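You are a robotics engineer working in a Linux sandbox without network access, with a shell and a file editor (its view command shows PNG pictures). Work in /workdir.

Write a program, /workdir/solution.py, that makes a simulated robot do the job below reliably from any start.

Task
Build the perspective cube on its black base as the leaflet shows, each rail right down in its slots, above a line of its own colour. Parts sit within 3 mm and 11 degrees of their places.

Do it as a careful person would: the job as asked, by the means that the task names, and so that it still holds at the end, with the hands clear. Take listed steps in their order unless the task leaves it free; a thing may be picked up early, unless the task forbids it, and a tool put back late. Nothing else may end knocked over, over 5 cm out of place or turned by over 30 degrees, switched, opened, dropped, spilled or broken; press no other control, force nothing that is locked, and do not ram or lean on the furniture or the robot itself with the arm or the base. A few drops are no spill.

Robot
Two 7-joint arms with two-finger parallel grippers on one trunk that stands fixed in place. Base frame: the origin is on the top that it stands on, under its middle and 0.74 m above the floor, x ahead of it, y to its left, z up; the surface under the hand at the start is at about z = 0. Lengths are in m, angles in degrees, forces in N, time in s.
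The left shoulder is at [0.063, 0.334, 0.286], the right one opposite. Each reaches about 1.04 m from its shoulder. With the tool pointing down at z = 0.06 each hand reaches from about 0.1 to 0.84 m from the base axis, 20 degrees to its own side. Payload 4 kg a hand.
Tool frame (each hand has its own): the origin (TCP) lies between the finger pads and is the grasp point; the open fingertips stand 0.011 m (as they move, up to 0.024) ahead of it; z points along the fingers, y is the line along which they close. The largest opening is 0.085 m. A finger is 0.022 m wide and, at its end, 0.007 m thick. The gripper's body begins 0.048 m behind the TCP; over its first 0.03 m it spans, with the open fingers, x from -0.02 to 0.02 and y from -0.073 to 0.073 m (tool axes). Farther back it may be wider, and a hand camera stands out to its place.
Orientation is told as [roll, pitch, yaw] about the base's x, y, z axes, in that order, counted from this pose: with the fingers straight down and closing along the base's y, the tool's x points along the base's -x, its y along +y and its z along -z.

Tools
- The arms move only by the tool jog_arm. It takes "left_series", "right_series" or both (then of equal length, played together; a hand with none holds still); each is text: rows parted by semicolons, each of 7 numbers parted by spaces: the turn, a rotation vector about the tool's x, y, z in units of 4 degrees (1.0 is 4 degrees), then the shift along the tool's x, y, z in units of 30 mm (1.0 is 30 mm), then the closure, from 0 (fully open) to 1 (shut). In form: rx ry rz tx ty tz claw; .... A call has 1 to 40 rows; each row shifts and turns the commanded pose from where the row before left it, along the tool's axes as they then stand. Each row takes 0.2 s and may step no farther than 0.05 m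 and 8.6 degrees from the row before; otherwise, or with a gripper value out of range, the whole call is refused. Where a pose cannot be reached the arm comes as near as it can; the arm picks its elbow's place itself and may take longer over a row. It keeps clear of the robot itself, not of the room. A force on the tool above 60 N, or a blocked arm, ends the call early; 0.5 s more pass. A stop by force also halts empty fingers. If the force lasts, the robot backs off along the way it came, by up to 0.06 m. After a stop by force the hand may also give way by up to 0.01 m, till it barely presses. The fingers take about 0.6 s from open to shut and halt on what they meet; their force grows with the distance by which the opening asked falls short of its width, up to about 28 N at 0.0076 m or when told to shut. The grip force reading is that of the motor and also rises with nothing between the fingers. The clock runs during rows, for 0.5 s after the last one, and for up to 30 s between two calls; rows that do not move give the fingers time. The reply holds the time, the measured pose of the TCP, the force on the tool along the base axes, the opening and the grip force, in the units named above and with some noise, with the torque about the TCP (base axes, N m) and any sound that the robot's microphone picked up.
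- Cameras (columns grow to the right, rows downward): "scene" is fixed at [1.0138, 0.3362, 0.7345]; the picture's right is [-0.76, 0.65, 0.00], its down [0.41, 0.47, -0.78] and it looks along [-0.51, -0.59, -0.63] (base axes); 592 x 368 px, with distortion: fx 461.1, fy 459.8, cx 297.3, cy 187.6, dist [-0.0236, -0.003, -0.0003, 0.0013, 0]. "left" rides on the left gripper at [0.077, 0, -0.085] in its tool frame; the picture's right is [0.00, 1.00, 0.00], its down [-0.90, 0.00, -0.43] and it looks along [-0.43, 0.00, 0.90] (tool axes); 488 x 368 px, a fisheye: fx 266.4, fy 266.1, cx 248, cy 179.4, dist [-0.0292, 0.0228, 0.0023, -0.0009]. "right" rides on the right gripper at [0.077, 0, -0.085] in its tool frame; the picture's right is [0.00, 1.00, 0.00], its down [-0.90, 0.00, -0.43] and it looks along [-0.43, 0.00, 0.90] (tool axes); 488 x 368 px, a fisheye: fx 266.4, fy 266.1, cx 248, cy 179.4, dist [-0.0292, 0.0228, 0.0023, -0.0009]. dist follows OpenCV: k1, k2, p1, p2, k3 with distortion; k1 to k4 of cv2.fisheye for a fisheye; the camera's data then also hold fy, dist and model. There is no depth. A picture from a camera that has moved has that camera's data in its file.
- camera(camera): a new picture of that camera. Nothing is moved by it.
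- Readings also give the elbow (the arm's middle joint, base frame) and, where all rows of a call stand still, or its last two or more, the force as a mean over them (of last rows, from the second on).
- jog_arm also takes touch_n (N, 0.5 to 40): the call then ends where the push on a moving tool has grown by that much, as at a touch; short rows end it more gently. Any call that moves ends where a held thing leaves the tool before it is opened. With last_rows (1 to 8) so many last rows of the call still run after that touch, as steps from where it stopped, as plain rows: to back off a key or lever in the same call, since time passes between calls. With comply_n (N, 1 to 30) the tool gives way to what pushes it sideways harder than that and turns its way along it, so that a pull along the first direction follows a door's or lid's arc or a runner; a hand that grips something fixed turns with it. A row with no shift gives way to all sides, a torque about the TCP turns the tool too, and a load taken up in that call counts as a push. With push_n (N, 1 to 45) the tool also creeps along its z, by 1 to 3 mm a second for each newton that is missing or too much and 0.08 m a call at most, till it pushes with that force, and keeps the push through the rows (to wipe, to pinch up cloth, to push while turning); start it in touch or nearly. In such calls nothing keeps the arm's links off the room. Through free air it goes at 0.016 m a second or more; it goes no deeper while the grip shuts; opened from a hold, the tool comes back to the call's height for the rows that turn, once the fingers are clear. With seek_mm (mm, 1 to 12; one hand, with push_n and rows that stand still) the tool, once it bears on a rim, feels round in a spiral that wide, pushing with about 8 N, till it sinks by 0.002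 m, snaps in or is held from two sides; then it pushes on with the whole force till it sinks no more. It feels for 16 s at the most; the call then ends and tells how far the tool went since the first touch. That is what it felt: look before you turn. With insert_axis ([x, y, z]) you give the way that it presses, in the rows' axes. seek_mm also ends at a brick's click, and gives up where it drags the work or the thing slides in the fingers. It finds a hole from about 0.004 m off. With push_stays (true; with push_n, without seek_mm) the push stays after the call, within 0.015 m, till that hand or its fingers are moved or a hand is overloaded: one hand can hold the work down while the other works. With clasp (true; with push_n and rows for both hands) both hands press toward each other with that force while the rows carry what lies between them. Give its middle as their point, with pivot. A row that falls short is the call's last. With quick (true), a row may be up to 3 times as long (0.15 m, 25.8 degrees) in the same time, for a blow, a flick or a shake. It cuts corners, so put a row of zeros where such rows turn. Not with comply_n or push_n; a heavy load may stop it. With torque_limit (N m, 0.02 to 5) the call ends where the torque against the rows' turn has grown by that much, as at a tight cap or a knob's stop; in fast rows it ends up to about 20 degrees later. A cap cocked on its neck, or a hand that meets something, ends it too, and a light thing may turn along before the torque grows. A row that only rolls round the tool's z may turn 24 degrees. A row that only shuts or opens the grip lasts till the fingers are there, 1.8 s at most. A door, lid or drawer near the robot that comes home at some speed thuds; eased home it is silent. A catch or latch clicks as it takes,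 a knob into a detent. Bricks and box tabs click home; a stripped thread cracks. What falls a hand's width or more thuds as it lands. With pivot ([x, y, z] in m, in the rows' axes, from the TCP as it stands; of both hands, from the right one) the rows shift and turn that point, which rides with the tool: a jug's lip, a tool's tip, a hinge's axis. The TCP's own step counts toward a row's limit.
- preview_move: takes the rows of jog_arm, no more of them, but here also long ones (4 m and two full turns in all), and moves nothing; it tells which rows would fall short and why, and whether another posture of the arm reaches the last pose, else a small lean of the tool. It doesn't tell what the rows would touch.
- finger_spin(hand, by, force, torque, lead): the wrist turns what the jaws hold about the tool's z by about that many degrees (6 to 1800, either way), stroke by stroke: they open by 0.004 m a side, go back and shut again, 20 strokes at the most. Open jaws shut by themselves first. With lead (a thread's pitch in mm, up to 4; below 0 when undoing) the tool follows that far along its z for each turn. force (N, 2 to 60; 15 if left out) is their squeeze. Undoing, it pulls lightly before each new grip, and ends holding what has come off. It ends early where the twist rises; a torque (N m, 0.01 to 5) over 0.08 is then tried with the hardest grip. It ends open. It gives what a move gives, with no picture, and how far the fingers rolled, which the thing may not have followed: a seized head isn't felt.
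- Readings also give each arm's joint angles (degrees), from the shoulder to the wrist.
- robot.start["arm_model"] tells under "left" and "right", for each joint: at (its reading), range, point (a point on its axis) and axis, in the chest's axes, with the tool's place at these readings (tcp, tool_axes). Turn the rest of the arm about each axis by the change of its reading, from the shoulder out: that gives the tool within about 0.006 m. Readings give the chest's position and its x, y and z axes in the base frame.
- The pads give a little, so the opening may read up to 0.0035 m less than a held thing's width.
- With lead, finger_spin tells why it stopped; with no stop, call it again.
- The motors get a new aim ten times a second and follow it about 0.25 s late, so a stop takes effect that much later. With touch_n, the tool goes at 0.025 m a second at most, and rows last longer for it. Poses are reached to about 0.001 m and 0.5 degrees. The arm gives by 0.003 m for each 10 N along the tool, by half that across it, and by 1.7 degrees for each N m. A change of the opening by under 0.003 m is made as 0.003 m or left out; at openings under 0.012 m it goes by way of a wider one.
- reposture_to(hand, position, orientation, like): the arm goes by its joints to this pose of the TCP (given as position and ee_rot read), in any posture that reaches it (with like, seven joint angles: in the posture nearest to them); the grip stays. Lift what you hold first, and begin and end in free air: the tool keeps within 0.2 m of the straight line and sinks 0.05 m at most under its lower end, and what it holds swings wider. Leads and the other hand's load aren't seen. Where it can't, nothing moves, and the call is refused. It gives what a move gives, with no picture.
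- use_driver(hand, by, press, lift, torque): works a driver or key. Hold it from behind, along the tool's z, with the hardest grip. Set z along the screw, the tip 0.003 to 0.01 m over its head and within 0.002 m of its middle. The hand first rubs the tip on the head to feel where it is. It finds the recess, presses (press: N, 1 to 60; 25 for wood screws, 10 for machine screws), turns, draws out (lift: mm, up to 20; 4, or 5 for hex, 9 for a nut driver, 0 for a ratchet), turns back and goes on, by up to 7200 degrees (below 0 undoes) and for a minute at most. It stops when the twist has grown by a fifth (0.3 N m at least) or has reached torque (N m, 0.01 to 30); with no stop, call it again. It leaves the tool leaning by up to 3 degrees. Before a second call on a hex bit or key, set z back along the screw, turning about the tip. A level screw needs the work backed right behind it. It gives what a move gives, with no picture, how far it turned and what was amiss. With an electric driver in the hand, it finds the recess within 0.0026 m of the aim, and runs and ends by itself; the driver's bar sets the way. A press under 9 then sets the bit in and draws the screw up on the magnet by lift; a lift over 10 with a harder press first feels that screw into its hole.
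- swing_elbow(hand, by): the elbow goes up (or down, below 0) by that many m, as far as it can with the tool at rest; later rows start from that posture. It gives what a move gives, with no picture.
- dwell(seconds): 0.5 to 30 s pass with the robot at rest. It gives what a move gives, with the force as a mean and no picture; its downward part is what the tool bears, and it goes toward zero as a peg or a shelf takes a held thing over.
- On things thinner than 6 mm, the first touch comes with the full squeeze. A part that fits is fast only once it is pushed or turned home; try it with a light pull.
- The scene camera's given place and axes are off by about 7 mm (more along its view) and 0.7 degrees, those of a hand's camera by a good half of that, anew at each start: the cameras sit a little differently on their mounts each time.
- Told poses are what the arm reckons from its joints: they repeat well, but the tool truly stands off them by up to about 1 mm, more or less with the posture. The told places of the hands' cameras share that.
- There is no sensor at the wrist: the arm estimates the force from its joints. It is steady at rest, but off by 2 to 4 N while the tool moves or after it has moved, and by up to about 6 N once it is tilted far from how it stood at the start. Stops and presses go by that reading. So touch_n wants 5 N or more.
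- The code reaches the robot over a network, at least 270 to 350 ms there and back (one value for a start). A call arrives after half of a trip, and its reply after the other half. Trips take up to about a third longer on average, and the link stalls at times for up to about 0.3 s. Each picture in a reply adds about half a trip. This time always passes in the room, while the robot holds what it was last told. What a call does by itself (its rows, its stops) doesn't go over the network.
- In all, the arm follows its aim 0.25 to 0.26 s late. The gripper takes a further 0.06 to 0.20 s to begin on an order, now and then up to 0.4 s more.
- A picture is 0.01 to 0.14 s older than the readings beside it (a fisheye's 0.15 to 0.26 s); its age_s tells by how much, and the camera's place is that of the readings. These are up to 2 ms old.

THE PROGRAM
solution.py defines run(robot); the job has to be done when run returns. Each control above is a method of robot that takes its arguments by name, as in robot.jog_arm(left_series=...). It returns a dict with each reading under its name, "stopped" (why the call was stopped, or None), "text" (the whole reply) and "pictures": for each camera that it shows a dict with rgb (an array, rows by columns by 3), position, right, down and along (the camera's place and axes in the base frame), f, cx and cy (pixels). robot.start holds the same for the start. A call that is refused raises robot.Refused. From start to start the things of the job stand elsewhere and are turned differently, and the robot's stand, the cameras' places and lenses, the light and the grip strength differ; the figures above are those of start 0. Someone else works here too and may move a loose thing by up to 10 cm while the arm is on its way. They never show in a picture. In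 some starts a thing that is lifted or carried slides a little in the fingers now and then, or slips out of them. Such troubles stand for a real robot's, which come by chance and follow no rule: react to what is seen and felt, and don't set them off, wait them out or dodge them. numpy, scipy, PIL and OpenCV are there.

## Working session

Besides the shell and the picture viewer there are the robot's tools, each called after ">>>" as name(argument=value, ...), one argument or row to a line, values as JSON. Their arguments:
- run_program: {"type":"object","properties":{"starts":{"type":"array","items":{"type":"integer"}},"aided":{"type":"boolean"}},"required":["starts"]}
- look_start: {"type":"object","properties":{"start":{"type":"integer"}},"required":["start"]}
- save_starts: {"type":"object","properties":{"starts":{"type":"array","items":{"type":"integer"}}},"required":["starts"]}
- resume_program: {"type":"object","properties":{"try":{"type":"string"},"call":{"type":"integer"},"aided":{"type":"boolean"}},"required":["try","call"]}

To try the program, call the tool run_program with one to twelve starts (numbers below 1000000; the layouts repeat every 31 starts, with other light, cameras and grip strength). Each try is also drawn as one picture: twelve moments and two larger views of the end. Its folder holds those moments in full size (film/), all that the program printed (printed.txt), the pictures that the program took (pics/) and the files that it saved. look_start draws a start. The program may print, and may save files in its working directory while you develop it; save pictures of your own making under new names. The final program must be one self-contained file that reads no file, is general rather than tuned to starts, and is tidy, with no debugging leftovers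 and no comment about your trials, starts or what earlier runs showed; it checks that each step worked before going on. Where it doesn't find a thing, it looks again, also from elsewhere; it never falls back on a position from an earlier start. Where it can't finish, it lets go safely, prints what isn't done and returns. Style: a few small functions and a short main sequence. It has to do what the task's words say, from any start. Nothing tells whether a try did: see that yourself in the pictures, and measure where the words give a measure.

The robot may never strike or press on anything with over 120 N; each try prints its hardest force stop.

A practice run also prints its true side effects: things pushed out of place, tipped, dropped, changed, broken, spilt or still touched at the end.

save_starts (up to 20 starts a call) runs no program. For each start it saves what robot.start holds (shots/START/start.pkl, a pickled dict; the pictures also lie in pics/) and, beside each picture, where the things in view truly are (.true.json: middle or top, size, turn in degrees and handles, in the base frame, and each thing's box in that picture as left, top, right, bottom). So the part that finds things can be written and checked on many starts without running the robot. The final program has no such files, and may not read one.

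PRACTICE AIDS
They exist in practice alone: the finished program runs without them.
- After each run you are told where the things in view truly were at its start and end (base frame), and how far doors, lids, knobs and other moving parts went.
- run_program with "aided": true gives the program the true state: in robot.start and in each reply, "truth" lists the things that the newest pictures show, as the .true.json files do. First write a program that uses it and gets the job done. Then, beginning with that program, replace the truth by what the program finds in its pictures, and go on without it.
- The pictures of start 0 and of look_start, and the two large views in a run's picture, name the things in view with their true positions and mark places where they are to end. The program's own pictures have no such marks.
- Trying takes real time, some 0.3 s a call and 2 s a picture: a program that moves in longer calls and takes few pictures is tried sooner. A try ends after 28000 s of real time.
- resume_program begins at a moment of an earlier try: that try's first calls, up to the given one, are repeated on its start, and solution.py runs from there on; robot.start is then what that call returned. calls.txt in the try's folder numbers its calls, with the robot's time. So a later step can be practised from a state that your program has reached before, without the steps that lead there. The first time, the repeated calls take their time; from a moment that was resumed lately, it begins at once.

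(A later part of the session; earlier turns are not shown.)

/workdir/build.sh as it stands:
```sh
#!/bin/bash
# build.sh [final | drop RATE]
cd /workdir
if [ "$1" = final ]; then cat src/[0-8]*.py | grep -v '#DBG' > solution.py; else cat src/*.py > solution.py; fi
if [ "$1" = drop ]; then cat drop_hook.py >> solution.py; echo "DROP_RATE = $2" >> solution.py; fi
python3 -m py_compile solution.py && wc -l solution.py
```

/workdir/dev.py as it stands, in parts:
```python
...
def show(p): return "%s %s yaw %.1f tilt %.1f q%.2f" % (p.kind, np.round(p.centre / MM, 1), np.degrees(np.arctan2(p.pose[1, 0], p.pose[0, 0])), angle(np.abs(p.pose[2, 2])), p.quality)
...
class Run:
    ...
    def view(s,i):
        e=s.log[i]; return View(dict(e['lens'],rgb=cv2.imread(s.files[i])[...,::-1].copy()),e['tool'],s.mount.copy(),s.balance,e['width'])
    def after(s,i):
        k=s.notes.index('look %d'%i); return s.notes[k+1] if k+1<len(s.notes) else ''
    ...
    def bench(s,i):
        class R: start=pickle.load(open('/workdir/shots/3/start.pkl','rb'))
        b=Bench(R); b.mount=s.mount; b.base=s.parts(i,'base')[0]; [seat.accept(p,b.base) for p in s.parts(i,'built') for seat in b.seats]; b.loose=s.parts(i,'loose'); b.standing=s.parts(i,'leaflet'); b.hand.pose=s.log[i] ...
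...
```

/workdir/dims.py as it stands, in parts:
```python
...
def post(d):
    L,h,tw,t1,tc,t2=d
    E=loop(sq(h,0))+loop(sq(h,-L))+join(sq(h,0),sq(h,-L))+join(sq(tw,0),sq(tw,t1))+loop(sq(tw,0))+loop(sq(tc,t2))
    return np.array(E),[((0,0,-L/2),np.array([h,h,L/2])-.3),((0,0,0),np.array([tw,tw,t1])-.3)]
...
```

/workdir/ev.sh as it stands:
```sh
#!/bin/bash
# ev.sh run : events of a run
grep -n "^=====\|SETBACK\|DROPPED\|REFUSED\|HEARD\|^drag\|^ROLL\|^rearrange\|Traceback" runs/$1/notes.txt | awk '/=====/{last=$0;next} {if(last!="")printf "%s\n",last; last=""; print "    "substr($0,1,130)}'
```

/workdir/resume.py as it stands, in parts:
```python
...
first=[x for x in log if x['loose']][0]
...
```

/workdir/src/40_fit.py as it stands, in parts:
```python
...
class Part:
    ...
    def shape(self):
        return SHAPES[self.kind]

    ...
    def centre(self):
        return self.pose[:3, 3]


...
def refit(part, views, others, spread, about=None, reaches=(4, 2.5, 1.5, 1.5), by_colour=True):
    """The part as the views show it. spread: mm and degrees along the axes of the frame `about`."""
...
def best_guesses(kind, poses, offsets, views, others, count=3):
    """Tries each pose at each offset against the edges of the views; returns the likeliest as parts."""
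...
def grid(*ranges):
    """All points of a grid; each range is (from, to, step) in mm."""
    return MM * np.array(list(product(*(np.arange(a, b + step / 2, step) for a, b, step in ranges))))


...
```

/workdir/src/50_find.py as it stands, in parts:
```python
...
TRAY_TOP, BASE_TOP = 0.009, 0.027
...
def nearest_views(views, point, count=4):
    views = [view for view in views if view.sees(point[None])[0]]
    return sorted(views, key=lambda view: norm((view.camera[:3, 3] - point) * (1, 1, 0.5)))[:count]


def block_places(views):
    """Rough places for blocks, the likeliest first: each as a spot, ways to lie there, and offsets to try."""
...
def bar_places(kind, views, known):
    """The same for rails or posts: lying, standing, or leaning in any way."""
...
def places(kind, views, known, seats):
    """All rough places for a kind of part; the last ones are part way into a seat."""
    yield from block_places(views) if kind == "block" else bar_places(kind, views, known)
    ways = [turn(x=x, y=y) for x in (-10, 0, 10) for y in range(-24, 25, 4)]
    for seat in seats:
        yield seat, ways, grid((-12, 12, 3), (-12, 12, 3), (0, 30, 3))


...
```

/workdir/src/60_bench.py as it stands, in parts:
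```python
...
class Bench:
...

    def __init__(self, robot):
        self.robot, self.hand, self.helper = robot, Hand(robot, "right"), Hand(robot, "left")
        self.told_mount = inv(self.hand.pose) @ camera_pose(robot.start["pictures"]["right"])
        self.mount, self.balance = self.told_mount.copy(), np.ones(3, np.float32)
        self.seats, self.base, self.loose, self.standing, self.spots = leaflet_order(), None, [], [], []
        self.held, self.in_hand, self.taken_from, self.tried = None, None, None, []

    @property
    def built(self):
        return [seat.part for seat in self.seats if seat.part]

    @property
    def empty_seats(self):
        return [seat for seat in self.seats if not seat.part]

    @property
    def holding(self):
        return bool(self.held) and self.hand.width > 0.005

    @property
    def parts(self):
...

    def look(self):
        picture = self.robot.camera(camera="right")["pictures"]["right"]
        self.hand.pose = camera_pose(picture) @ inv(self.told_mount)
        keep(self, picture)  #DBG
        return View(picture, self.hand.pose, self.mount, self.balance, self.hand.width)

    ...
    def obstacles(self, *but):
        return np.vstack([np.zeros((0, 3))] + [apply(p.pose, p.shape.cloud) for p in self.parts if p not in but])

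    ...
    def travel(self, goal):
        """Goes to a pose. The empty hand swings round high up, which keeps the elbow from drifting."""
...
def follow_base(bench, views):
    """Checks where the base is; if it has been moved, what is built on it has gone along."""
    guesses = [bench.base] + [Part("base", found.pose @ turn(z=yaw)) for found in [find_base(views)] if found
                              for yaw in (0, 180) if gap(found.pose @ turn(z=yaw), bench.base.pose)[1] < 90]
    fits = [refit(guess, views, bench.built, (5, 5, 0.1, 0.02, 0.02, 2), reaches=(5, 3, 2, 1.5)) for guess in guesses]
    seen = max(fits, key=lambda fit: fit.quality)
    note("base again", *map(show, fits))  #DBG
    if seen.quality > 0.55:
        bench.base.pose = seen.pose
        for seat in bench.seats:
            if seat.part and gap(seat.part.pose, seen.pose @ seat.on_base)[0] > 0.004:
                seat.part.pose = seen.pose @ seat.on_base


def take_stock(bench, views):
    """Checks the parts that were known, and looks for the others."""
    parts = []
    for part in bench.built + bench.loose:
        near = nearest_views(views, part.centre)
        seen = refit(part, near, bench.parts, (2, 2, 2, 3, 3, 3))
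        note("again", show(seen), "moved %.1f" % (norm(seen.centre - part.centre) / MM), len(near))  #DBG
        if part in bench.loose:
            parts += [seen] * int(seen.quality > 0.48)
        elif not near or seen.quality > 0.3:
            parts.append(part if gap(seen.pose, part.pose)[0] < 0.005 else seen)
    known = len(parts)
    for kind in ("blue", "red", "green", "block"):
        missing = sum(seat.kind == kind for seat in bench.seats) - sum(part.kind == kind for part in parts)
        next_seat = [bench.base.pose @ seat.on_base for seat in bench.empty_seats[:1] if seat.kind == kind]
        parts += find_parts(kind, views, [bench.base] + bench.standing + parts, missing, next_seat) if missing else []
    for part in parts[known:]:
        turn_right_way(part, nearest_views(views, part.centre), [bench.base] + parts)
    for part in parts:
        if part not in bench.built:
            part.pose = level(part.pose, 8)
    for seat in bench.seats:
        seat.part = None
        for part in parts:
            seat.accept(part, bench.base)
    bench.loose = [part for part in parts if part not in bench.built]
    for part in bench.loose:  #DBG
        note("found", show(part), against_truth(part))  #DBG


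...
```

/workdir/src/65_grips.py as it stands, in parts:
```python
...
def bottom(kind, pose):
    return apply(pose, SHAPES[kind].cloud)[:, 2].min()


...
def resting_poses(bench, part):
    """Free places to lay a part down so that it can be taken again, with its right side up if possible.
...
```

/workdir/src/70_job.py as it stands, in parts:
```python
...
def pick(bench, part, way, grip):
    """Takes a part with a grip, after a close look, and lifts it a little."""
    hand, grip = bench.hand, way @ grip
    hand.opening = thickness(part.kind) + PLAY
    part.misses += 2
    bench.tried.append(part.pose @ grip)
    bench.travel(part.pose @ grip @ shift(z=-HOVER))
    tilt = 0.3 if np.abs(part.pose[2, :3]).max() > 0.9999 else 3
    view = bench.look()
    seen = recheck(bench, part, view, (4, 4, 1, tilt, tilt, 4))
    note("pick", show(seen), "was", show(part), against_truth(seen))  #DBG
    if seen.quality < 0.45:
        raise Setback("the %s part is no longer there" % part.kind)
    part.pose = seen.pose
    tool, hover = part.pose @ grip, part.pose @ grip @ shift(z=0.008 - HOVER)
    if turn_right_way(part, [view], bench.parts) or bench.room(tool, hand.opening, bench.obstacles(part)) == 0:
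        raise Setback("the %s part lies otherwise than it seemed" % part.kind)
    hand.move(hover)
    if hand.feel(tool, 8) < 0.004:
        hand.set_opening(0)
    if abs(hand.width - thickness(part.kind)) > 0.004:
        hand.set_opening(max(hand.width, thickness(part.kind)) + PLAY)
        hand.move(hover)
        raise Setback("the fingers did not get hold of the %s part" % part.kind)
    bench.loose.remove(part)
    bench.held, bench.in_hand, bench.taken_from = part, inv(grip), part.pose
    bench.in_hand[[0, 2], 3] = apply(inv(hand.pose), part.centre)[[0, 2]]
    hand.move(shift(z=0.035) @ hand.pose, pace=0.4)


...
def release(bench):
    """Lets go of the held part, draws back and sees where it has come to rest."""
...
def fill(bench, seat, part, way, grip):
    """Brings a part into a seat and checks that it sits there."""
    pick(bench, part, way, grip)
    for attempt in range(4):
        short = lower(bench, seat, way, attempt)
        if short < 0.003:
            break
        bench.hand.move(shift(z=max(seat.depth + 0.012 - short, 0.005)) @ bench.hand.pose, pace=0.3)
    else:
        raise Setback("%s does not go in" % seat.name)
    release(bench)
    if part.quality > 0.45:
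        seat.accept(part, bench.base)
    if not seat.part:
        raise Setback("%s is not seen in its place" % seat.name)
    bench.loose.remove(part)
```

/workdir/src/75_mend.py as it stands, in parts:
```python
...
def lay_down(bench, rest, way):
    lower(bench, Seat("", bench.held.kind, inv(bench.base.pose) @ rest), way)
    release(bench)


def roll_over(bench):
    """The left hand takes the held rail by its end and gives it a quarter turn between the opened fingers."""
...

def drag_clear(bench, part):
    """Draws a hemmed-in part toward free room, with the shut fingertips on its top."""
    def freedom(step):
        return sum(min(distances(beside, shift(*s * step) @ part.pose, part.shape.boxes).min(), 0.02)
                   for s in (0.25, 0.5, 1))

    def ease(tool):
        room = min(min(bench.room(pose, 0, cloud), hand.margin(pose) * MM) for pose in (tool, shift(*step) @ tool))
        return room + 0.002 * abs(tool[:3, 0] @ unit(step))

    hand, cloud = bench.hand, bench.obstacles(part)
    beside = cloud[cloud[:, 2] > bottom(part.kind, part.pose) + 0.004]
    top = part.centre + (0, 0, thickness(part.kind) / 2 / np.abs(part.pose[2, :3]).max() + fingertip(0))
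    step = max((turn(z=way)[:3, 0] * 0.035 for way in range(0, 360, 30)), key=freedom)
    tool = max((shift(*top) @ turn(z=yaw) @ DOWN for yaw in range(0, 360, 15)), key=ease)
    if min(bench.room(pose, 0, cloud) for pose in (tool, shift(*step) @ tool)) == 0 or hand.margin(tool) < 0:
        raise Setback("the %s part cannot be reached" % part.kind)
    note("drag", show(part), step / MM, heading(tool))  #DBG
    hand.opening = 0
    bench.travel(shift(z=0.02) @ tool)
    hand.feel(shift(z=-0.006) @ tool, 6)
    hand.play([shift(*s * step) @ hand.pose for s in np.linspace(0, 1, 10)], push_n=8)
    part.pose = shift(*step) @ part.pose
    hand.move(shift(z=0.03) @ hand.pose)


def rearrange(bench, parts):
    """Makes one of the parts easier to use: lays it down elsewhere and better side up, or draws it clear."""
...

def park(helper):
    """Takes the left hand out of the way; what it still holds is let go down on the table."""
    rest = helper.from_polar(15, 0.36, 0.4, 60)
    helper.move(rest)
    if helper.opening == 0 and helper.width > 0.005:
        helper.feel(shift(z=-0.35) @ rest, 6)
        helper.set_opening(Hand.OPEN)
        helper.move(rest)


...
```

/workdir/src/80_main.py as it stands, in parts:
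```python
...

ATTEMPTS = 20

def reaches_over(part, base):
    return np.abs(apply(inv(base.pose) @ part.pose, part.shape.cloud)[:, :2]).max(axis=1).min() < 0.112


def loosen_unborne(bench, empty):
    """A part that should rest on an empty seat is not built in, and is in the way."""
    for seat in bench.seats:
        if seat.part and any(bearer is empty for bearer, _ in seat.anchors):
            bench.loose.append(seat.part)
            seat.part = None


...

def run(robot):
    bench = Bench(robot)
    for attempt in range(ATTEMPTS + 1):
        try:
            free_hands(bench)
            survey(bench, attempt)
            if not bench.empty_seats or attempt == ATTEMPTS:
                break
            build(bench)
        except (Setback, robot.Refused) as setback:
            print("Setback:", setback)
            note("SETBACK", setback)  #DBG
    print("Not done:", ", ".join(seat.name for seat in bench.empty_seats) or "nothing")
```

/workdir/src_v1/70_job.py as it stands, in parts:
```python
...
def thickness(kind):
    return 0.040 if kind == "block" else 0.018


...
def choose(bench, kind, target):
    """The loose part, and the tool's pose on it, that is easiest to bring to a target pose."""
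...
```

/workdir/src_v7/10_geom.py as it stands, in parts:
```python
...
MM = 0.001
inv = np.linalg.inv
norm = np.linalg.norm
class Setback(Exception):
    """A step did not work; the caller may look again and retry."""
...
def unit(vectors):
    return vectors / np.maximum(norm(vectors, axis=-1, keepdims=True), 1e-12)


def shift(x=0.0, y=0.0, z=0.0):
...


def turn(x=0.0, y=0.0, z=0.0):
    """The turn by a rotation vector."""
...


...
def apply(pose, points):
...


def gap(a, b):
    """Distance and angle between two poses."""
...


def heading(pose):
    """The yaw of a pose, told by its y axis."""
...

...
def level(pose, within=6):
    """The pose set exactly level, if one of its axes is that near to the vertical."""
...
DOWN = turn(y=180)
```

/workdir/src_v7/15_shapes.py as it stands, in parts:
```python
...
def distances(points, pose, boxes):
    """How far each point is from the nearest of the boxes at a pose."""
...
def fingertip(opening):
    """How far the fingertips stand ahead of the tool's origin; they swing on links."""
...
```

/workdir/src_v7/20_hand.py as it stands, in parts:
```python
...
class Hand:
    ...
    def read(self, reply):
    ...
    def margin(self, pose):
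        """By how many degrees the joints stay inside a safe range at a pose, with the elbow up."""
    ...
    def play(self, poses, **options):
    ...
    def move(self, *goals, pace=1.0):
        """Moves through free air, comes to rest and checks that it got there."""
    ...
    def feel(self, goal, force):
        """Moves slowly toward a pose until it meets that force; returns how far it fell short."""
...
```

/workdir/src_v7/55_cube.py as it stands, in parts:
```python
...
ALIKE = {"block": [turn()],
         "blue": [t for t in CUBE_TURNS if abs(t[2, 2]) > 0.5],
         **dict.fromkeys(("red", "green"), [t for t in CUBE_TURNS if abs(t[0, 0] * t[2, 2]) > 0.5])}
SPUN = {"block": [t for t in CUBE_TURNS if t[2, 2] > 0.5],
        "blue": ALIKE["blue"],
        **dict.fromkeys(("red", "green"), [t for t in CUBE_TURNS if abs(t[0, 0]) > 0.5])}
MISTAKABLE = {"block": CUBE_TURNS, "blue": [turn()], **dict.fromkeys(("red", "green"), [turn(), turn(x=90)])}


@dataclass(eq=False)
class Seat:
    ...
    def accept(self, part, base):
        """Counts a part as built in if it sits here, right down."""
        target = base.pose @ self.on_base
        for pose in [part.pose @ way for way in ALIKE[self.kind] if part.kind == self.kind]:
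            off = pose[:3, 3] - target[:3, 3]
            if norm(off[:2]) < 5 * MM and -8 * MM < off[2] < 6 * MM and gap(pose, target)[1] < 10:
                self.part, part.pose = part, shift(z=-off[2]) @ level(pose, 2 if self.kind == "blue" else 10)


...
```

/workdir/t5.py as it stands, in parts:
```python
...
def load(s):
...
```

```bash
cd /workdir && cp -r src src_v8 && python3 - <<'EOF'
import re
def sub(f,a,b):
    s=open('src/'+f).read(); assert s.count(a)==1,(f,a,s.count(a)); open('src/'+f,'w').write(s.replace(a,b))

sub('55_cube.py','''        """Counts a part as built in if it sits here, right down."""
        target = base.pose @ self.on_base
        for pose in [part.pose @ way for way in ALIKE[self.kind] if part.kind == self.kind]:
            off = pose[:3, 3] - target[:3, 3]
            if norm(off[:2]) < 5 * MM and -8 * MM < off[2] < 6 * MM and gap(pose, target)[1] < 10:
                self.part, part.pose = part, shift(z=-off[2]) @ level(pose, 2 if self.kind == "blue" else 10)
''','''        """Counts a part as built in if it sits here, right down, though perhaps on a leaning post."""
        target, sway = base.pose @ self.on_base, 0.15 * max(self.on_base[2, 3] - POST_FOOT, 0)
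        for pose in [part.pose @ way for way in ALIKE[self.kind] if part.kind == self.kind]:
            off = pose[:3, 3] - target[:3, 3]
            if norm(off[:2]) < 5 * MM + sway and -8 * MM < off[2] < 6 * MM and gap(pose, target)[1] < 10 + 4 * (sway > 0):
                self.part, part.pose = part, shift(z=-off[2]) @ level(pose, 2 if self.kind == "blue" else 10)

    def offset(self, base):
        return self.part.centre - (base.pose @ self.on_base)[:3, 3]
''')
sub('55_cube.py','''[turn(), turn(x=90)])}
''','''[turn(), turn(x=90)])}
POST_FOOT = 0.04
''')

sub('60_bench.py','''    @property
    def empty_seats(self):
        return [seat for seat in self.seats if not seat.part]
''','''    @property
    def unfinished(self):
        """The seats that are empty, or whose block stands on a leaning post."""
        return [seat for seat in self.seats
                if not seat.part or (seat.kind == "block" and norm(seat.offset(self.base)) > 6 * MM)]
''')
sub('60_bench.py','''            if seat.part and gap(seat.part.pose, seen.pose @ seat.on_base)[0] > 0.004:
''','''            if seat.part and norm(seat.offset(seen)) > 4 * MM:
''')
s=open('src/60_bench.py').read()
a=s.index('def take_stock'); b=s.index('    known = len(parts)')
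s=s[:a]+'''def see_again(bench, part, views):
    """A known part as the views show it, or None if it is gone. A post may lean with all that it bears."""
    near, others = nearest_views(views, part.centre), [other for other in bench.parts if other is not part]
    fits = [refit(part, near, others, (2, 2, 2, 3, 3, 3))]
    foot = shift(*part.centre[:2], BASE_TOP + POST_FOOT)
    if part in bench.built and part.centre[2] > foot[2, 3] and fits[0].quality < 0.55:
        leaning = [foot @ turn(*lean) @ inv(foot) @ part.pose for lean in product(range(-6, 7, 3), repeat=2)]
        guesses = best_guesses(part.kind, leaning, grid((-4, 4, 2), (-4, 4, 2), (0, 0, 1)), near, others)
        fits += [refit(guess, near, others, (2, 2, 2, 3, 3, 5)) for guess in guesses]
    seen = max(fits, key=lambda fit: fit.quality + 0.1 * (fit is fits[0]))
    note("again", show(seen), "moved %.1f" % (norm(seen.centre - part.centre) / MM), len(near), len(fits))  #DBG
    if part in bench.built and (not near or (seen.quality > 0.3 and gap(seen.pose, part.pose)[0] < 5 * MM)):
        return part
    return seen if seen.quality > 0.48 else None


def take_stock(bench, views):
    """Checks the parts that were known, and looks for the others."""
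    seen = {part: see_again(bench, part, views) for part in bench.built + bench.loose}
    for seat in bench.seats[::-1]:
        if seen.get(seat.part) and len(seat.anchors) == 1:  # what it stands on must be there too
            bearer = seat.anchors[0][0].part
            seen[bearer] = seen.get(bearer) or bearer
    parts = [part for part in seen.values() if part]
'''+s[b:]
s=s.replace('''for seat in bench.empty_seats[:1] if''','''for seat in bench.unfinished[:1] if''')
open('src/60_bench.py','w').write(s)

sub('70_job.py','''    hand.move(shift(z=0.035) @ hand.pose, pace=0.4)
''','''    if hand.feel(shift(z=0.035) @ hand.pose, 20) > 0.01:
        release(bench)
        raise Setback("the %s part does not come up" % part.kind)
''')
sub('70_job.py','''        if short < 0.003:
            break
        bench.hand.move(shift(z=max(seat.depth + 0.012 - short, 0.005)) @ bench.hand.pose, pace=0.3)
    else:
        raise Setback("%s does not go in" % seat.name)
''','''        if -0.0047 < short < 0.003:
            break
        bench.hand.move(shift(z=max(seat.depth + 0.012 - short, 0.005)) @ bench.hand.pose, pace=0.3)
        if short < 0 or attempt == 3:
            raise Setback("%s %s" % (seat.name, "finds nothing to rest on" if short < 0 else "does not go in"))
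''')

s=open('src/75_mend.py').read()
a=s.index('def drag_clear'); b=s.index('    if min(bench.room(pose, 0, cloud) for pose in (tool')
s=s[:a]+'''def way_out(bench, part):
    """A step that takes a hemmed-in part toward free room."""
    def freedom(step):
        return sum(min(distances(beside, shift(*s * step) @ part.pose, part.shape.boxes).min(), 0.02)
                   for s in (0.25, 0.5, 1))

    cloud = bench.obstacles(part)
    beside = cloud[cloud[:, 2] > bottom(part.kind, part.pose) + 0.004]
    return max((turn(z=way)[:3, 0] * 0.035 for way in range(0, 360, 30)), key=freedom)


def drag(bench, part, step):
    """Draws a part sideways, with the shut fingertips on its top."""
    def ease(tool):
        room = min(min(bench.room(pose, 0, cloud), hand.margin(pose) * MM) for pose in (tool, shift(*step) @ tool))
        return room + 0.002 * abs(tool[:3, 0] @ unit(step))

    hand, cloud = bench.hand, bench.obstacles(part)
    top = part.centre + (0, 0, thickness(part.kind) / 2 / np.abs(part.pose[2, :3]).max() + fingertip(0))
    tool = max((shift(*top) @ turn(z=yaw) @ DOWN for yaw in range(0, 360, 15)), key=ease)
'''+s[b:]
s=s.replace("    drag_clear(bench, part)\n","    drag(bench, part, way_out(bench, part))\n")
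open('src/75_mend.py','w').write(s)

s=open('src/80_main.py').read()
a=s.index('def loosen_unborne'); b=s.index('def run(')
s=s[:a]+'''def loosen_rails(bench, empty):
    """A rail that should rest on an empty seat is not built in, and is in the way."""
    for seat in bench.seats:
        if seat.part and len(seat.anchors) == 2 and any(bearer is empty for bearer, _ in seat.anchors):
            bench.loose.append(seat.part)
            seat.part = None


def build(bench):
    """Fills the empty seats in order, and sets leaning posts upright. What lies loose on the base comes first."""
    while bench.unfinished:
        seat = bench.unfinished[0]
        note("=====", seat.name)  #DBG
        spares = [part for part in bench.loose if part.kind == seat.kind and not seat.part]
        if spares:
            loosen_rails(bench, seat)
        strays = [part for part in bench.loose if reaches_over(part, bench.base) and part.misses < 6]
        if seat.part and not strays:
            return drag(bench, seat.part, -seat.offset(bench.base))
        if not strays + spares:
            raise Setback("no part was found for %s" % seat.name)
        choice = choose(bench, [part for part in strays or spares if part in spares], seat.pose(bench.base), ALIKE[seat.kind])
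        if not choice:
            return rearrange(bench, strays or spares)
        fill(bench, seat, *choice)


'''+s[b:]
s=s.replace('bench.empty_seats','bench.unfinished')
open('src/80_main.py','w').write(s)
EOF
grep -n "empty_seats" src/*.py sim.py; cat > t57.py <<'EOF'
exec(open('dev.py').read())
def note(*a): print(*a)
def keep(*a): pass
for name,i0 in (('028_start141',78),('028_start145',103),('028_start145',117)):
    R=Run(name); b=R.bench(i0); V=[R.view(i) for i in range(i0,i0+10)]
    print('####',name,i0,R.after(i0+9)[:30]); t=time.time()
    follow_base(b,V); take_stock(b,V)
    print([(s.name, s.part and (s.offset(b.base)/MM).round(1)) for s in b.unfinished],time.time()-t)
EOF
OMP_NUM_THREADS=1 python3 t57.py | grep -v "moved [012]\.. . 1$"
```

```text
#### 028_start141 78 base again base [ 289.7 -317.9
base again base [ 289.7 -317.9   27.1] yaw 0.0 tilt 0.0 q0.87 base [ 283.4 -318.    27. ] yaw -0.2 tilt 0.0 q0.63
again blue [ 383.6 -403.   133.9] yaw 85.7 tilt 5.7 q0.63 moved 8.1 4 4
again block [ 393.5 -403.4  217.2] yaw 89.6 tilt 5.7 q0.78 moved 17.4 4 4
found red [ 389.4 -552.8   17. ] yaw 87.9 tilt 0.0 q0.75 
found red [ 279.2 -552.7   17.2] yaw 89.1 tilt 0.0 q0.75 
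found green [279.7 -82.3  17.8] yaw 88.9 tilt 0.0 q0.78 
[('top block 2', array([18.8, -0.6,  0. ])), ('top green rail 1', None), ('top green rail 2', None), ('top red rail 1', None), ('top red rail 2', None)] 18.922236919403076
#### 028_start145 103 base again base [ 290.9 -317.9
base again base [ 290.9 -317.9   27.5] yaw 0.2 tilt 0.0 q0.80 base [ 276.4 -317.3   27.1] yaw -0.6 tilt 0.0 q0.41
again red [ 205.  -315.4   44.6] yaw -90.5 tilt 6.4 q0.57 moved 3.6 4 1
again blue [ 205.5 -409.6  133.5] yaw 0.4 tilt 5.4 q0.68 moved 6.8 4 4
again block [ 205.6 -417.3  217.4] yaw 3.0 tilt 4.6 q0.73 moved 14.5 3 4
again green [ 291.9 -410.   217.4] yaw 5.3 tilt 2.2 q0.75 moved 7.6 2 4
[('top block 1', array([ -0.6, -14.2,   0. ])), ('top red rail 2', None)] 18.70461416244507
#### 028_start145 117 base again base [ 291.  -318. 
base again base [ 291.  -318.    27.5] yaw 0.1 tilt 0.0 q0.85 base [ 277.  -317.6   27.1] yaw -0.4 tilt 0.0 q0.44
again blue [ 202.  -410.3  133.8] yaw 0.3 tilt 6.2 q0.69 moved 7.9 4 4
again blue [ 381.8 -401.8  133. ] yaw 90.7 tilt 4.8 q0.79 moved 5.6 4 1
again block [ 197.9 -418.8  217.5] yaw -0.2 tilt 6.4 q0.79 moved 17.5 4 4
again block [ 389.1 -401.6  217.4] yaw 93.1 tilt 3.5 q0.78 moved 13.1 4 4
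again red [ 382.5 -316.3  217.8] yaw 94.9 tilt 0.6 q0.71 moved 5.4 4 4
found green [ 297.4 -403.9   83.9] yaw -178.4 tilt 15.7 q0.66 
[('top block 1', array([ -8.3, -15.6,   0. ])), ('top block 2', array([12.9,  1.2,  0. ])), ('top green rail 1', None), ('top red rail 2', None)] 41.05934238433838
```

```bash
cd /workdir && python3 - <<'EOF'
def sub(f,a,b):
    s=open('src/'+f).read(); assert s.count(a)==1,(f,a,s.count(a)); open('src/'+f,'w').write(s.replace(a,b))
sub('50_find.py','''    """All rough places for a kind of part; the last ones are part way into a seat."""
    yield from block_places(views) if kind == "block" else bar_places(kind, views, known)
    ways = [turn(x=x, y=y) for x in (-10, 0, 10) for y in range(-24, 25, 4)]
    for seat in seats:
        yield seat, ways, grid((-12, 12, 3), (-12, 12, 3), (0, 30, 3))
''','''    """All rough places for a kind of part; the last ones are part way into a seat, or on the blocks below it."""
    yield from block_places(views) if kind == "block" else bar_places(kind, views, known)
    ways = [turn(x=x, y=y) for x in (-10, 0, 10) for y in range(-24, 25, 4)]
    for seat in seats:
        for fall in {0, max(seat[2, 3] - BASE_TOP - 0.045, 0)}:
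            yield shift(z=-fall) @ seat, ways, grid((-12, 12, 3), (-12, 12, 3), (0, 30, 3))
''')
EOF
sed -i "s/,('028_start145',103),('028_start145',117))/,)/" t57.py; OMP_NUM_THREADS=1 python3 t57.py | grep -v "moved [012]\.. . 1$"
python3 - <<'EOF'
import pickle
for r,i in (('028_start141',77),('028_start145',116)):
    print(r,pickle.load(open(f'/workdir/runs/{r}/log.pkl','rb'))[i]['call'])
EOF
head -3 runs/028_start141/calls.txt | cut -c1-200
```

```text
#### 028_start141 78 base again base [ 289.7 -317.9
base again base [ 289.7 -317.9   27.1] yaw 0.0 tilt 0.0 q0.87 base [ 283.4 -318.    27. ] yaw -0.2 tilt 0.0 q0.63
again blue [ 383.6 -403.   133.9] yaw 85.7 tilt 5.7 q0.63 moved 8.1 4 4
again block [ 393.5 -403.4  217.2] yaw 89.6 tilt 5.7 q0.78 moved 17.4 4 4
found red [ 389.4 -552.8   17. ] yaw 87.9 tilt 0.0 q0.75 
found red [ 279.2 -552.7   17.2] yaw 89.1 tilt 0.0 q0.75 
found green [279.7 -82.3  17.8] yaw 88.9 tilt 0.0 q0.78 
found green [ 297.  -400.1   81. ] yaw 4.9 tilt 15.4 q0.70 
[('top block 2', array([18.8, -0.6,  0. ])), ('top green rail 1', None), ('top green rail 2', None), ('top red rail 1', None), ('top red rail 2', None)] 24.577664375305176
028_start141 380
028_start145 544
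1 3.7 s jog_arm
2 6.0 s jog_arm
3 14.3 s reposture_to
```

```bash
cd /workdir && ./build.sh && python3 resume.py 028_start141 380
```

```text
1386 solution.py
```

>>> resume_program(
  try="028_start141",
  call=380,
  aided=true,
)

```text
start 141: the program ran to its end; ended at 2399 s after 563 calls; force stops 0; side effects: none; picture: runs/029_start141/film.png
truly, at the start (base frame, m): corner block middle [0.451, -0.681, 0.029], turned 24.0 degrees; corner block middle [0.355, -0.682, 0.029], turned 5.0 degrees; corner block middle [0.289, -0.701, 0.029], turned -84.0 degrees; corner block middle [0.218, -0.69, 0.029], turned -109.0 degrees; corner block middle [0.478, 0.051, 0.029], turned 7.0 degrees; corner block middle [0.334, 0.075, 0.029], turned 72.0 degrees; corner block middle [0.267, 0.055, 0.029], turned -177.0 degrees; corner block middle [0.15, -0.085, 0.029], turned -97.0 degrees; red rail middle [0.445, -0.552, 0.018], turned -89.0 degrees; red rail middle [0.39, -0.552, 0.018], turned -92.0 degrees; red rail middle [0.335, -0.552, 0.018], turned -88.0 degrees; red rail middle [0.28, -0.552, 0.018], turned -91.0 degrees; green rail middle [0.445, -0.082, 0.018], turned -89.0 degrees; green rail middle [0.39, -0.082, 0.018], turned -92.0 degrees; green rail middle [0.335, -0.082, 0.018], turned -88.0 degrees; green rail middle [0.28, -0.082, 0.018], turned -91.0 degrees
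truly, at the end (base frame, m): corner block middle [0.376, -0.402, 0.047], turned 89.0 degrees; corner block middle [0.206, -0.403, 0.047], turned 0.0 degrees; corner block middle [0.206, -0.232, 0.047], turned -90.0 degrees; corner block middle [0.205, -0.403, 0.217], turned 0.0 degrees; corner block middle [0.375, -0.232, 0.047], turned 180.0 degrees; corner block middle [0.375, -0.233, 0.217], turned -180.0 degrees; corner block middle [0.376, -0.402, 0.217], turned 89.0 degrees; corner block middle [0.206, -0.232, 0.217], turned -90.0 degrees; red rail middle [0.375, -0.317, 0.047], turned 90.0 degrees; red rail middle [0.39, -0.552, 0.018], turned -92.0 degrees; red rail middle [0.206, -0.317, 0.047], turned 90.0 degrees; red rail middle [0.28, -0.552, 0.018], turned -91.0 degrees; green rail middle [0.291, -0.402, 0.047], turned 0.0 degrees; green rail middle [0.29, -0.232, 0.047], turned 0.0 degrees; green rail middle [0.299, -0.397, 0.071], turned 7.0 degrees; green rail middle [0.292, -0.402, 0.217], turned 1.0 degrees
Setback: the green part cannot be reached
Setback: the green part cannot be reached
Setback: the green part cannot be reached
Setback: the green part cannot be reached
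Setback: the green part cannot be reached
Setback: the green part cannot be reached
Setback: the green part cannot be reached
Setback: the green part cannot be reached
Setback: the green part cannot be reached
Setback: the green part cannot be reached
Setback: the green part cannot be reached
Setback: the green part cannot be reached
Setback: the green part cannot be reached
Setback: the green part cannot be reached
Setback: the green part cannot be reached
Not done: top green rail 2, top red rail 1, top red rail 2
```

```bash
cd /workdir && ./ev.sh 029_start141 | head -32; grep -n -A9 "^drag" runs/029_start141/notes.txt | cut -c1-200 | grep -v swing | head -40; grep "^found green" runs/029_start141/notes.txt | grep -v " -8[0-9]\." | head -8
```

```text
51:===== top block 2
    52:SETBACK the green part cannot be reached
102:===== top block 2
    103:SETBACK the green part cannot be reached
154:===== top block 2
    155:SETBACK the green part cannot be reached
205:===== top block 2
    206:SETBACK the green part cannot be reached
256:===== top block 2
    257:SETBACK the green part cannot be reached
307:===== top block 2
    308:SETBACK the green part cannot be reached
358:===== top block 2
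    359:drag block [ 393.7 -403.1  216.5] yaw 90.0 tilt 0.0 q0.80 [-18.3    1.23  -0.  ] 180.0
416:===== top block 1
    417:drag block [ 186.  -402.9  216.5] yaw -0.7 tilt 0.0 q0.85 [19.49  0.5  -0.  ] 180.0
474:===== top block 2
    475:drag block [ 394.3 -402.3  216.3] yaw 89.7 tilt 0.0 q0.88 [-18.37   0.68  -0.  ] 180.0
533:===== top block 1
    534:drag block [ 180.8 -403.   216.4] yaw -0.7 tilt 0.0 q0.84 [24.43  0.78 -0.  ] 180.0
591:===== top block 2
    592:drag block [ 396.2 -402.   216.3] yaw 88.6 tilt 0.0 q0.81 [-20.94   0.2   -0.  ] 180.0
677:===== top green rail 2
    678:SETBACK the green part cannot be reached
727:===== top green rail 2
    728:SETBACK the green part cannot be reached
777:===== top green rail 2
    778:SETBACK the green part cannot be reached
827:===== top green rail 2
    828:SETBACK the green part cannot be reached
877:===== top green rail 2
    878:SETBACK the green part cannot be reached
359:drag block [ 393.7 -403.1  216.5] yaw 90.0 tilt 0.0 q0.80 [-18.3    1.23  -0.  ] 180.0
360-jog 12 {} off [-0.19 -0.83  0.6 ] [-0.3   0.2   0.01] w 0.0 F [3.1, -0.8, -1.5] J [-60   3 -25  94   2  83  -1] None
362-jog 9 {} off [ 0.9  -0.25  0.45] [ 0.2  0.1 -0.3] w 0.0 F [2.5, 0.1, -0.5] J [-24   7 -12 104   1  69  11] None
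363-jog 9 {'touch_n': 6} off [ 0.2  -0.65 -7.55] [ 0.2  0.2 -0.3] w 0.0 F [0.3, -2.9, 1.2] J [-23   8 -12 107   2  65  11] stopped in row 8 (right hand): the force on the tool changed by as much as wa
364-jog 10 {'push_n': 8} off [1.79 1.15 0.8 ] [-0.3  0.1  0.6] w 0.0 F [3.0, -1.5, 9.0] J [-24   6 -12 110   1  64  11] None
365-jog 5 {} off [-2.02 -0.5   3.59] [-0.  0. -0.] w 0.0 F [1.8, -0.9, -0.5] J [-24   4 -12 106   1  70  12] None
366-jog 3 {} off [ 0.29 -0.3   0.9 ] [ 0.  -0.1 -0. ] w 0.0 F [2.4, -1.4, -0.6] J [-24   4 -12 106   1  70  12] None
367-jog 3 {} off [-0.34 -0.39 -0.1 ] [-0.1  0.1 -0.1] w 85.1 F [-1.9, -0.5, 0.9] J [  3   7  22  82  -3  91 124] None
368-jog 7 {} off [-0.09  0.45 -0.5 ] [ 0.2 -0.1 -0. ] w 0.0 F [3.1, 0.7, -2.3] J [-24   3 -11  94   0  84  12] None
--
417:drag block [ 186.  -402.9  216.5] yaw -0.7 tilt 0.0 q0.85 [19.49  0.5  -0.  ] 180.0
418-jog 11 {} off [ 0.16 -0.33 -0.7 ] [ 0.1  -0.3  -0.06] w 0.0 F [2.7, -2.6, -0.3] J [-61   4 -13  93   1  84   0] None
420-jog 13 {} off [-1.15 -0.2   0.44] [ 0.1  0.  -0. ] w 0.0 F [2.9, 1.7, 0.9] J [-35 -22  -2 128  -1  74  33] None
421-jog 9 {'touch_n': 6} off [ 0.95  0.1  -7.36] [ 0.1  0.1 -0. ] w 0.0 F [2.5, -2.0, 1.8] J [-35 -21  -3 131  -1  70  33] stopped in row 8 (right hand): the force on the tool changed by as much as wa
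422-jog 10 {'push_n': 8} off [ 0.5 -0.9  0.9] [-0.1  0.   0.1] w 0.0 F [1.3, -2.6, 8.5] J [-34 -18  -5 129  -2  68  30] None
423-jog 5 {} off [-0.91  0.    3.2 ] [ 0.1 -0.1 -0.1] w 0.0 F [0.8, 0.2, -1.2] J [-34 -19  -4 125  -2  74  30] None
424-jog 3 {} off [-0.1  0.8  0.1] [ 0.1 -0.1 -0.1] w 0.0 F [2.1, -1.4, -0.1] J [-34 -19  -4 124  -2  75  30] None
425-jog 3 {} off [-0.34 -0.39 -0.1 ] [-0.1  0.1 -0.1] w 85.1 F [-1.9, -0.9, 1.4] J [  3   7  22  82  -3  91 124] None
426-jog 12 {} off [ 0.03 -0.62 -0.5 ] [-0.1  0.1  0.1] w 0.0 F [1.9, -0.6, 0.2] J [-31   2  -6  94   0  83  25] None
--
475:drag block [ 394.3 -402.3  216.3] yaw 89.7 tilt 0.0 q0.88 [-18.37   0.68  -0.  ] 180.0
476-jog 10 {} off [ 0.12  0.23 -0.3 ] [-0.   -0.2  -0.07] w 0.0 F [2.1, -1.6, -0.6] J [-63   4 -19  93   1  84   0] None
478-jog 9 {} off [-0.25  0.08 -0.28] [-0.  -0.1 -0.1] w 0.0 F [3.1, 0.8, -1.0] J [-19   7  -7 104   1  69  11] None
479-jog 9 {'touch_n': 6} off [ 0.95  0.18 -7.48] [-0.  -0.1 -0.1] w 0.0 F [2.4, -1.4, -1.2] J [-19   8  -7 107   1  65  11] stopped in row 8 (right hand): the force on the tool changed by as much as w
480-jog 10 {'push_n': 8} off [ 0.97 -0.32  0.6 ] [-0.   0.4  0.5] w 0.0 F [2.8, -0.7, 4.7] J [-19   6  -7 110   1  64  12] None
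481-jog 5 {} off [-2.02  0.31  3.39] [ 0.  -0.1 -0. ] w 0.0 F [1.9, -0.2, -1.2] J [-19   4  -7 106   0  70  12] None
482-jog 3 {} off [ 0.2 -0.1  0.1] [ 0.  -0.1 -0. ] w 0.0 F [0.1, -1.2, -2.3] J [-19   4  -7 105   0  70  12] None
483-jog 3 {} off [-0.34 -0.39 -0.1 ] [-0.1  0.1 -0.1] w 85.1 F [-1.1, -0.5, 1.3] J [  3   7  22  82  -3  91 124] None
484-jog 7 {} off [-0.12 -0.01 -0.1 ] [-0.   0.2  0. ] w 0.0 F [1.5, 0.4, 0.5] J [-19   2  -6  94   0  83  12] None
--
534:drag block [ 180.8 -403.   216.4] yaw -0.7 tilt 0.0 q0.84 [24.43  0.78 -0.  ] 180.0
535-jog 12 {} off [ 0.05 -1.37 -0.3 ] [ 0.   -0.3   0.03] w 0.0 F [1.1, 0.0, -0.7] J [-63   3 -10  93   1  84   0] None
537-jog 13 {} off [-0.24 -0.39 -0.66] [-0.  0. -0.] w 0.0 F [3.2, -1.2, 0.2] J [-34 -23  -1 128   0  75  33] None
538-jog 9 {'touch_n': 6} off [-0.24  0.81 -7.76] [ 0.   0.1 -0. ] w 0.0 F [1.4, -1.5, 0.1] J [-35 -22  -2 131  -1  70  34] stopped in row 7 (right hand): the force on the tool changed by as much as wa
539-jog 10 {'push_n': 8} off [1.17 0.18 1.2 ] [-0.1  0.2 -0.1] w 0.0 F [1.4, -2.1, 8.4] J [-34 -18  -5 130  -2  68  30] None
540-jog 5 {} off [-1.62 -0.51  3.19] [ 0.  -0.7 -0. ] w 0.0 F [2.8, -2.2, -1.4] J [-34 -19  -5 125  -1  74  30] None
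541-jog 3 {} off [ 0.5 -0.2  0.1] [ 0.1  0.  -0. ] w 0.0 F [2.4, 0.5, -2.0] J [-34 -20  -4 125  -2  75  30] None
542-jog 3 {} off [-0.34 -0.39 -0.1 ] [-0.1  0.1 -0.1] w 85.1 F [-1.2, -0.6, 1.4] J [  3   7  22  82  -3  91 124] None
543-jog 12 {} off [-0.48  0.6  -0.1 ] [ 0.   0.3 -0. ] w 0.0 F [1.6, 2.2, -0.5] J [-31   2  -5  94   0  83  26] None
--
found green [ 297.8 -399.7   81. ] yaw 4.8 tilt 15.8 q0.74 TRUTH err [ 0.8  0.3 -0. ] yaw -0.2 tilt 15
found green [ 297.5 -399.4   80.4] yaw 4.9 tilt 15.8 q0.74 TRUTH err [ 0.5  0.6 -0.6] yaw -0.1 tilt 15
found green [ 297.8 -399.1   80.3] yaw 4.9 tilt 15.2 q0.70 TRUTH err [ 0.8  0.9 -0.7] yaw -0.1 tilt 15
found green [ 297.7 -399.5   80.6] yaw 4.8 tilt 15.7 q0.68 TRUTH err [ 0.7  0.5 -0.4] yaw -0.2 tilt 15
found green [ 297.5 -399.3   80.3] yaw 4.9 tilt 15.4 q0.69 TRUTH err [ 0.5  0.7 -0.7] yaw -0.1 tilt 15
found green [ 298.  -399.4   80.3] yaw 4.9 tilt 15.5 q0.76 TRUTH err [ 1.   0.6 -0.7] yaw -0.1 tilt 15
found green [ 297.7 -399.1   79.8] yaw 5.1 tilt 15.2 q0.70 TRUTH err [ 0.7  0.9 -1.2] yaw 0.1 tilt 15
found green [ 296.4 -398.5   80. ] yaw 5.6 tilt 15.3 q0.70 TRUTH err [ 0.4  0.5 -1. ] yaw 0.6 tilt 15
```

```bash
cd /workdir && for d in runs/01[6-9]_* runs/020_* runs/022_* runs/025_* runs/027_*; do echo "$d: $(grep -h Setback $d/printed.txt | sed 's/Setback: //; s/the arm did not get there (stopped in row \([0-9]*\) (right hand): the held thing left.*/LEFT(row \1)/' | cut -c1-50 | head -6 | tr '\n' '|')"; done | grep -v ": $" | cut -c1-260; ls -d runs/01[6-9]_* runs/020_* runs/022_* runs/025_* runs/027_* | wc -l
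```

```text
runs/016_start12: practice drop|practice drop|practice drop|the block part is no longer there|practice drop|
runs/016_start26: the fingers did not get hold of the block part|practice drop|practice drop|practice drop|practice drop|
runs/016_start7: practice drop|the fingers did not get hold of the green part|practice drop|practice drop|practice drop|the fingers did not get hold of the blue part|
runs/017_start4:     raise Setback("the %s part cannot be reached" |<run_path>.the green part cannot be reached|
runs/018_start1: the fingers did not get hold of the block part|practice drop|practice drop|practice drop|practice drop|there is no clear way|
runs/018_start10: practice drop|practice drop|practice drop|practice drop|practice drop|practice drop|
runs/018_start19: practice drop|practice drop|practice drop|practice drop|there is no clear way|there is no clear way|
runs/018_start38: practice drop|practice drop|practice drop|
runs/019_start100: the block part is no longer there|
runs/019_start101: LEFT(row 5)|the green part is no longer there|
runs/019_start103: the green part is no longer there|
runs/020_start105: the fingers did not get hold of the green part|the fingers did not get hold of the green part|
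runs/020_start106: the block part has slipped out of the fingers|LEFT(row 2)|
runs/020_start107: the block part is no longer there|LEFT(row 4)|
runs/020_start109: LEFT(row 13)|LEFT(row 5)|LEFT(row 10)|
runs/020_start112: the blue part is no longer there|the blue part is no longer there|
runs/020_start113: LEFT(row 10)|
runs/020_start115: the fingers did not get hold of the green part|the hand has no room as it holds the red part|
runs/022_start123: the fingers did not get hold of the green part|
runs/022_start126: LEFT(row 6)|
runs/022_start127: LEFT(row 5)|LEFT(row 9)|the block part is no longer there|LEFT(row 6)|the block part has slipped out of the fingers|there is no clear way|
runs/022_start130: the block part is no longer there|
runs/022_start131: the fingers did not get hold of the red part|
runs/025_start132: REHEARSAL no way at all|REHEARSAL over the seat|REHEARSAL no way at all|REHEARSAL over the seat|REHEARSAL no way at all|REHEARSAL over the seat|
runs/025_start133: REHEARSAL no way at all|LEFT(row 5)|REHEARSAL over the seat|REHEARSAL no way at all|LEFT(row 5)|REHEARSAL over the seat|
runs/027_start140: LEFT(row 6)|
runs/027_start142: the fingers did not get hold of the green part|
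runs/027_start143: the fingers did not get hold of the block part|
runs/027_start144: LEFT(row 5)|LEFT(row 4)|
runs/027_start147: the fingers did not get hold of the block part|
runs/027_start149: the block part is no longer there|
runs/027_start150: the fingers did not get hold of the block part|
runs/027_start151: bottom red rail 2 is not seen in its place|the red part is no longer there|bottom red rail 2 does not go in|the hand has no room as it holds the block part|the hand has no room as it holds the block part|the hand has no room as it holds the 
50
```

```bash
cd /workdir && python3 - <<'EOF'
def sub(f,a,b):
    s=open('src/'+f).read(); assert s.count(a)==1,(f,a,s.count(a)); open('src/'+f,'w').write(s.replace(a,b))
s=open('src/75_mend.py').read()
a=s.index('def drag('); b=s.index('def park(')
s=s[:a]+'''def drag(bench, part, step):
    """Draws a part sideways, with the shut fingertips on its top; says whether it could be reached."""
    def clearance(tool):
        return min(min(bench.room(pose, 0, cloud), hand.margin(pose) * MM) for pose in (tool, shift(*step) @ tool))

    hand, cloud = bench.hand, bench.obstacles(part)
    top = part.centre + (0, 0, thickness(part.kind) / 2 / np.abs(part.pose[2, :3]).max() + fingertip(0))
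    tool = max((shift(*top) @ turn(z=yaw) @ DOWN for yaw in range(0, 360, 15)),
               key=lambda pose: clearance(pose) + 0.002 * abs(pose[:3, 0] @ unit(step)))
    if clearance(tool) <= 0:
        return False
    note("drag", show(part), step / MM, heading(tool), "clear %.1f" % (clearance(tool) / MM))  #DBG
    hand.opening, part.misses = 0, part.misses + 1
    bench.travel(shift(z=0.02) @ tool)
    hand.feel(shift(z=-0.006) @ tool, 6)
    hand.play([shift(*s * step) @ hand.pose for s in np.linspace(0, 1, 10)], push_n=8)
    part.pose = shift(*step) @ part.pose
    hand.move(shift(z=0.03) @ hand.pose)
    return True


def move_aside(bench, parts):
    """Lays one of the parts down elsewhere and better side up; says whether any could be reached."""
    for part in sorted(parts, key=lambda part: part.misses):
        for rest in resting_poses(bench, part):
            choice = choose(bench, [part], rest, SPUN[part.kind])
            if choice:
                _, way, grip = choice
                note("rearrange", show(part), "to", show(Part(part.kind, rest @ inv(way))))  #DBG
                pick(bench, part, way, grip)
                if part.kind in ("red", "green") and abs(way[2, 2]) < 0.5 and grip[2, 2] < -0.9:
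                    roll_over(bench)
                    way = turn(x=-90) @ way
                lay_down(bench, rest, way)
                return True
    return False


def towering(bench, part):
    """The built parts that stand high beside a part and bear nothing, the nearest first."""
    def distance(other):
        return norm((apply(other.pose, other.shape.cloud) - part.centre)[:, :2], axis=1).min()

    bearers = [bearer.part for seat in bench.seats if seat.part for bearer, _ in seat.anchors]
    return sorted((other for other in bench.built if other not in bearers
                   and other.centre[2] > BASE_TOP + POST_FOOT and distance(other) < 0.16), key=distance)


def rearrange(bench, parts):
    """Makes one of the parts easier to use: moves it, draws it clear, or takes off what bars the way to it."""
    part = min(parts, key=lambda part: part.misses)
    if not (move_aside(bench, parts) or drag(bench, part, way_out(bench, part))
            or move_aside(bench, towering(bench, part))):
        part.misses += 1
        raise Setback("the %s part cannot be reached" % part.kind)


'''+s[b:]
open('src/75_mend.py','w').write(s)
sub('70_job.py','''    bench.loose.remove(part)
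    bench.held, bench.in_hand,''','''    bench.forget(part)
    bench.held, bench.in_hand,''')
sub('60_bench.py','''    def look(self):
''','''    def forget(self, part):
        self.loose = [other for other in self.loose if other is not part]
        for seat in self.seats:
            if seat.part is part:
                seat.part = None

    def look(self):
''')
s=open('src/80_main.py').read()
a=s.index('def loosen_rails'); b=s.index('def run(')
s=s[:a]+'''def in_the_way(bench, seat, spares):
    """What lies loose on the base, and rails that hang over a seat that a spare is to fill."""
    strays = [part for part in bench.loose if reaches_over(part, bench.base) and part.misses < 6]
    return strays + [upper.part for upper in bench.seats if spares and upper.part
                     and len(upper.anchors) == 2 and seat in dict(upper.anchors)]


def build(bench):
    """Fills the empty seats in order, and sets leaning posts upright. What is in the way comes first."""
    while bench.unfinished:
        seat = bench.unfinished[0]
        note("=====", seat.name)  #DBG
        spares = [part for part in bench.loose if part.kind == seat.kind and not seat.part]
        parts = in_the_way(bench, seat, spares) or spares
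        if not parts and seat.part:
            return drag(bench, seat.part, -seat.offset(bench.base))
        if not parts:
            raise Setback("no part was found for %s" % seat.name)
        choice = choose(bench, [part for part in parts if part in spares], seat.pose(bench.base), ALIKE[seat.kind])
        if not choice:
            return rearrange(bench, parts)
        fill(bench, seat, *choice)


'''+s[b:]
s=s.replace('ATTEMPTS = 20','ATTEMPTS = 24')
open('src/80_main.py','w').write(s)
EOF
./build.sh && python3 resume.py 028_start141 380; cat drop_hook.py
```

```text
1408 solution.py


# practice only: lets parts fall in mid-travel to rehearse the recovery
RNG = np.random.default_rng(1)
PLAN_DROPS = {}
real_lower = lower


def lower(bench, seat, way, attempt=0):
    if seat.name in PLAN_DROPS and attempt == 0:
        share = PLAN_DROPS.pop(seat.name)
        hand = bench.hand
        tool = shift(z=seat.depth + 0.025) @ seat.pose(bench.base) @ inv(bench.in_hand @ way)
        goals = bench.route(hand.pose, tool)
        poses = [p for a, b in zip((hand.pose,) + goals, goals) for p in hand.path(a, b)]
        k = int(share * (len(poses) - 5))
        poses = poses[:k + 4]
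        steps = [inv(a) @ b for a, b in zip([hand.pose] + poses, poses)]
        rows = [" ".join("%.5f" % v for v in (*rotvec(s) / 4, *s[:3, 3] / 0.03, 1 if i < k else 1 - (hand.width + 0.012) / 0.0853)) for i, s in enumerate(steps)]
        for first in range(0, len(rows), 40):
            hand.read(bench.robot.jog_arm(right_series=";".join(rows[first:first + 40])))
        hand.set_opening(0.06)
        hand.set_opening(0)
        note("DROPPED", seat.name, "row", k, "at", poses[min(k + 1, len(poses) - 1)][:3, 3])
        raise Setback("practice drop")
    return real_lower(bench, seat, way, attempt)


hook_run = run


def run(robot):
    global RNG
    RNG = np.random.default_rng(int(robot.start["pictures"]["right"]["rgb"][::9, ::9].sum()))
    for seat in leaflet_order():
        if RNG.random() < DROP_RATE:
            PLAN_DROPS[seat.name] = RNG.random() ** 2 * 0.7
    hook_run(robot)
```

>>> resume_program(
  try="028_start141",
  call=380,
  aided=true,
)

```text
start 141: the program ran to its end; ended at 2614 s after 637 calls; force stops 0; side effects: none; picture: runs/030_start141/film.png
truly, at the start (base frame, m): corner block middle [0.451, -0.681, 0.029], turned 24.0 degrees; corner block middle [0.355, -0.682, 0.029], turned 5.0 degrees; corner block middle [0.289, -0.701, 0.029], turned -84.0 degrees; corner block middle [0.218, -0.69, 0.029], turned -109.0 degrees; corner block middle [0.478, 0.051, 0.029], turned 7.0 degrees; corner block middle [0.334, 0.075, 0.029], turned 72.0 degrees; corner block middle [0.267, 0.055, 0.029], turned -177.0 degrees; corner block middle [0.15, -0.085, 0.029], turned -97.0 degrees; red rail middle [0.445, -0.552, 0.018], turned -89.0 degrees; red rail middle [0.39, -0.552, 0.018], turned -92.0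 degrees; red rail middle [0.335, -0.552, 0.018], turned -88.0 degrees; red rail middle [0.28, -0.552, 0.018], turned -91.0 degrees; green rail middle [0.445, -0.082, 0.018], turned -89.0 degrees; green rail middle [0.39, -0.082, 0.018], turned -92.0 degrees; green rail middle [0.335, -0.082, 0.018], turned -88.0 degrees; green rail middle [0.28, -0.082, 0.018], turned -91.0 degrees
truly, at the end (base frame, m): corner block middle [0.376, -0.402, 0.047], turned 90.0 degrees; corner block middle [0.205, -0.403, 0.047], turned 0.0 degrees; corner block middle [0.206, -0.232, 0.047], turned -90.0 degrees; corner block middle [0.206, -0.403, 0.217], turned 1.0 degrees; corner block middle [0.375, -0.232, 0.047], turned -180.0 degrees; corner block middle [0.375, -0.233, 0.217], turned -180.0 degrees; corner block middle [0.376, -0.401, 0.217], turned 90.0 degrees; corner block middle [0.206, -0.232, 0.217], turned -90.0 degrees; red rail middle [0.375, -0.317, 0.047], turned 90.0 degrees; red rail middle [0.376, -0.317, 0.217], turned 90.0 degrees; red rail middle [0.205, -0.317, 0.047], turned 90.0 degrees; red rail middle [0.205, -0.318, 0.217], turned 90.0 degrees; green rail middle [0.291, -0.402, 0.047], turned 0.0 degrees; green rail middle [0.291, -0.232, 0.047], turned 0.0 degrees; green rail middle [0.291, -0.402, 0.217], turned 0.0 degrees; green rail middle [0.29, -0.232, 0.217], turned 0.0 degrees
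Setback: no part was found for top green rail 2
Not done: nothing
```

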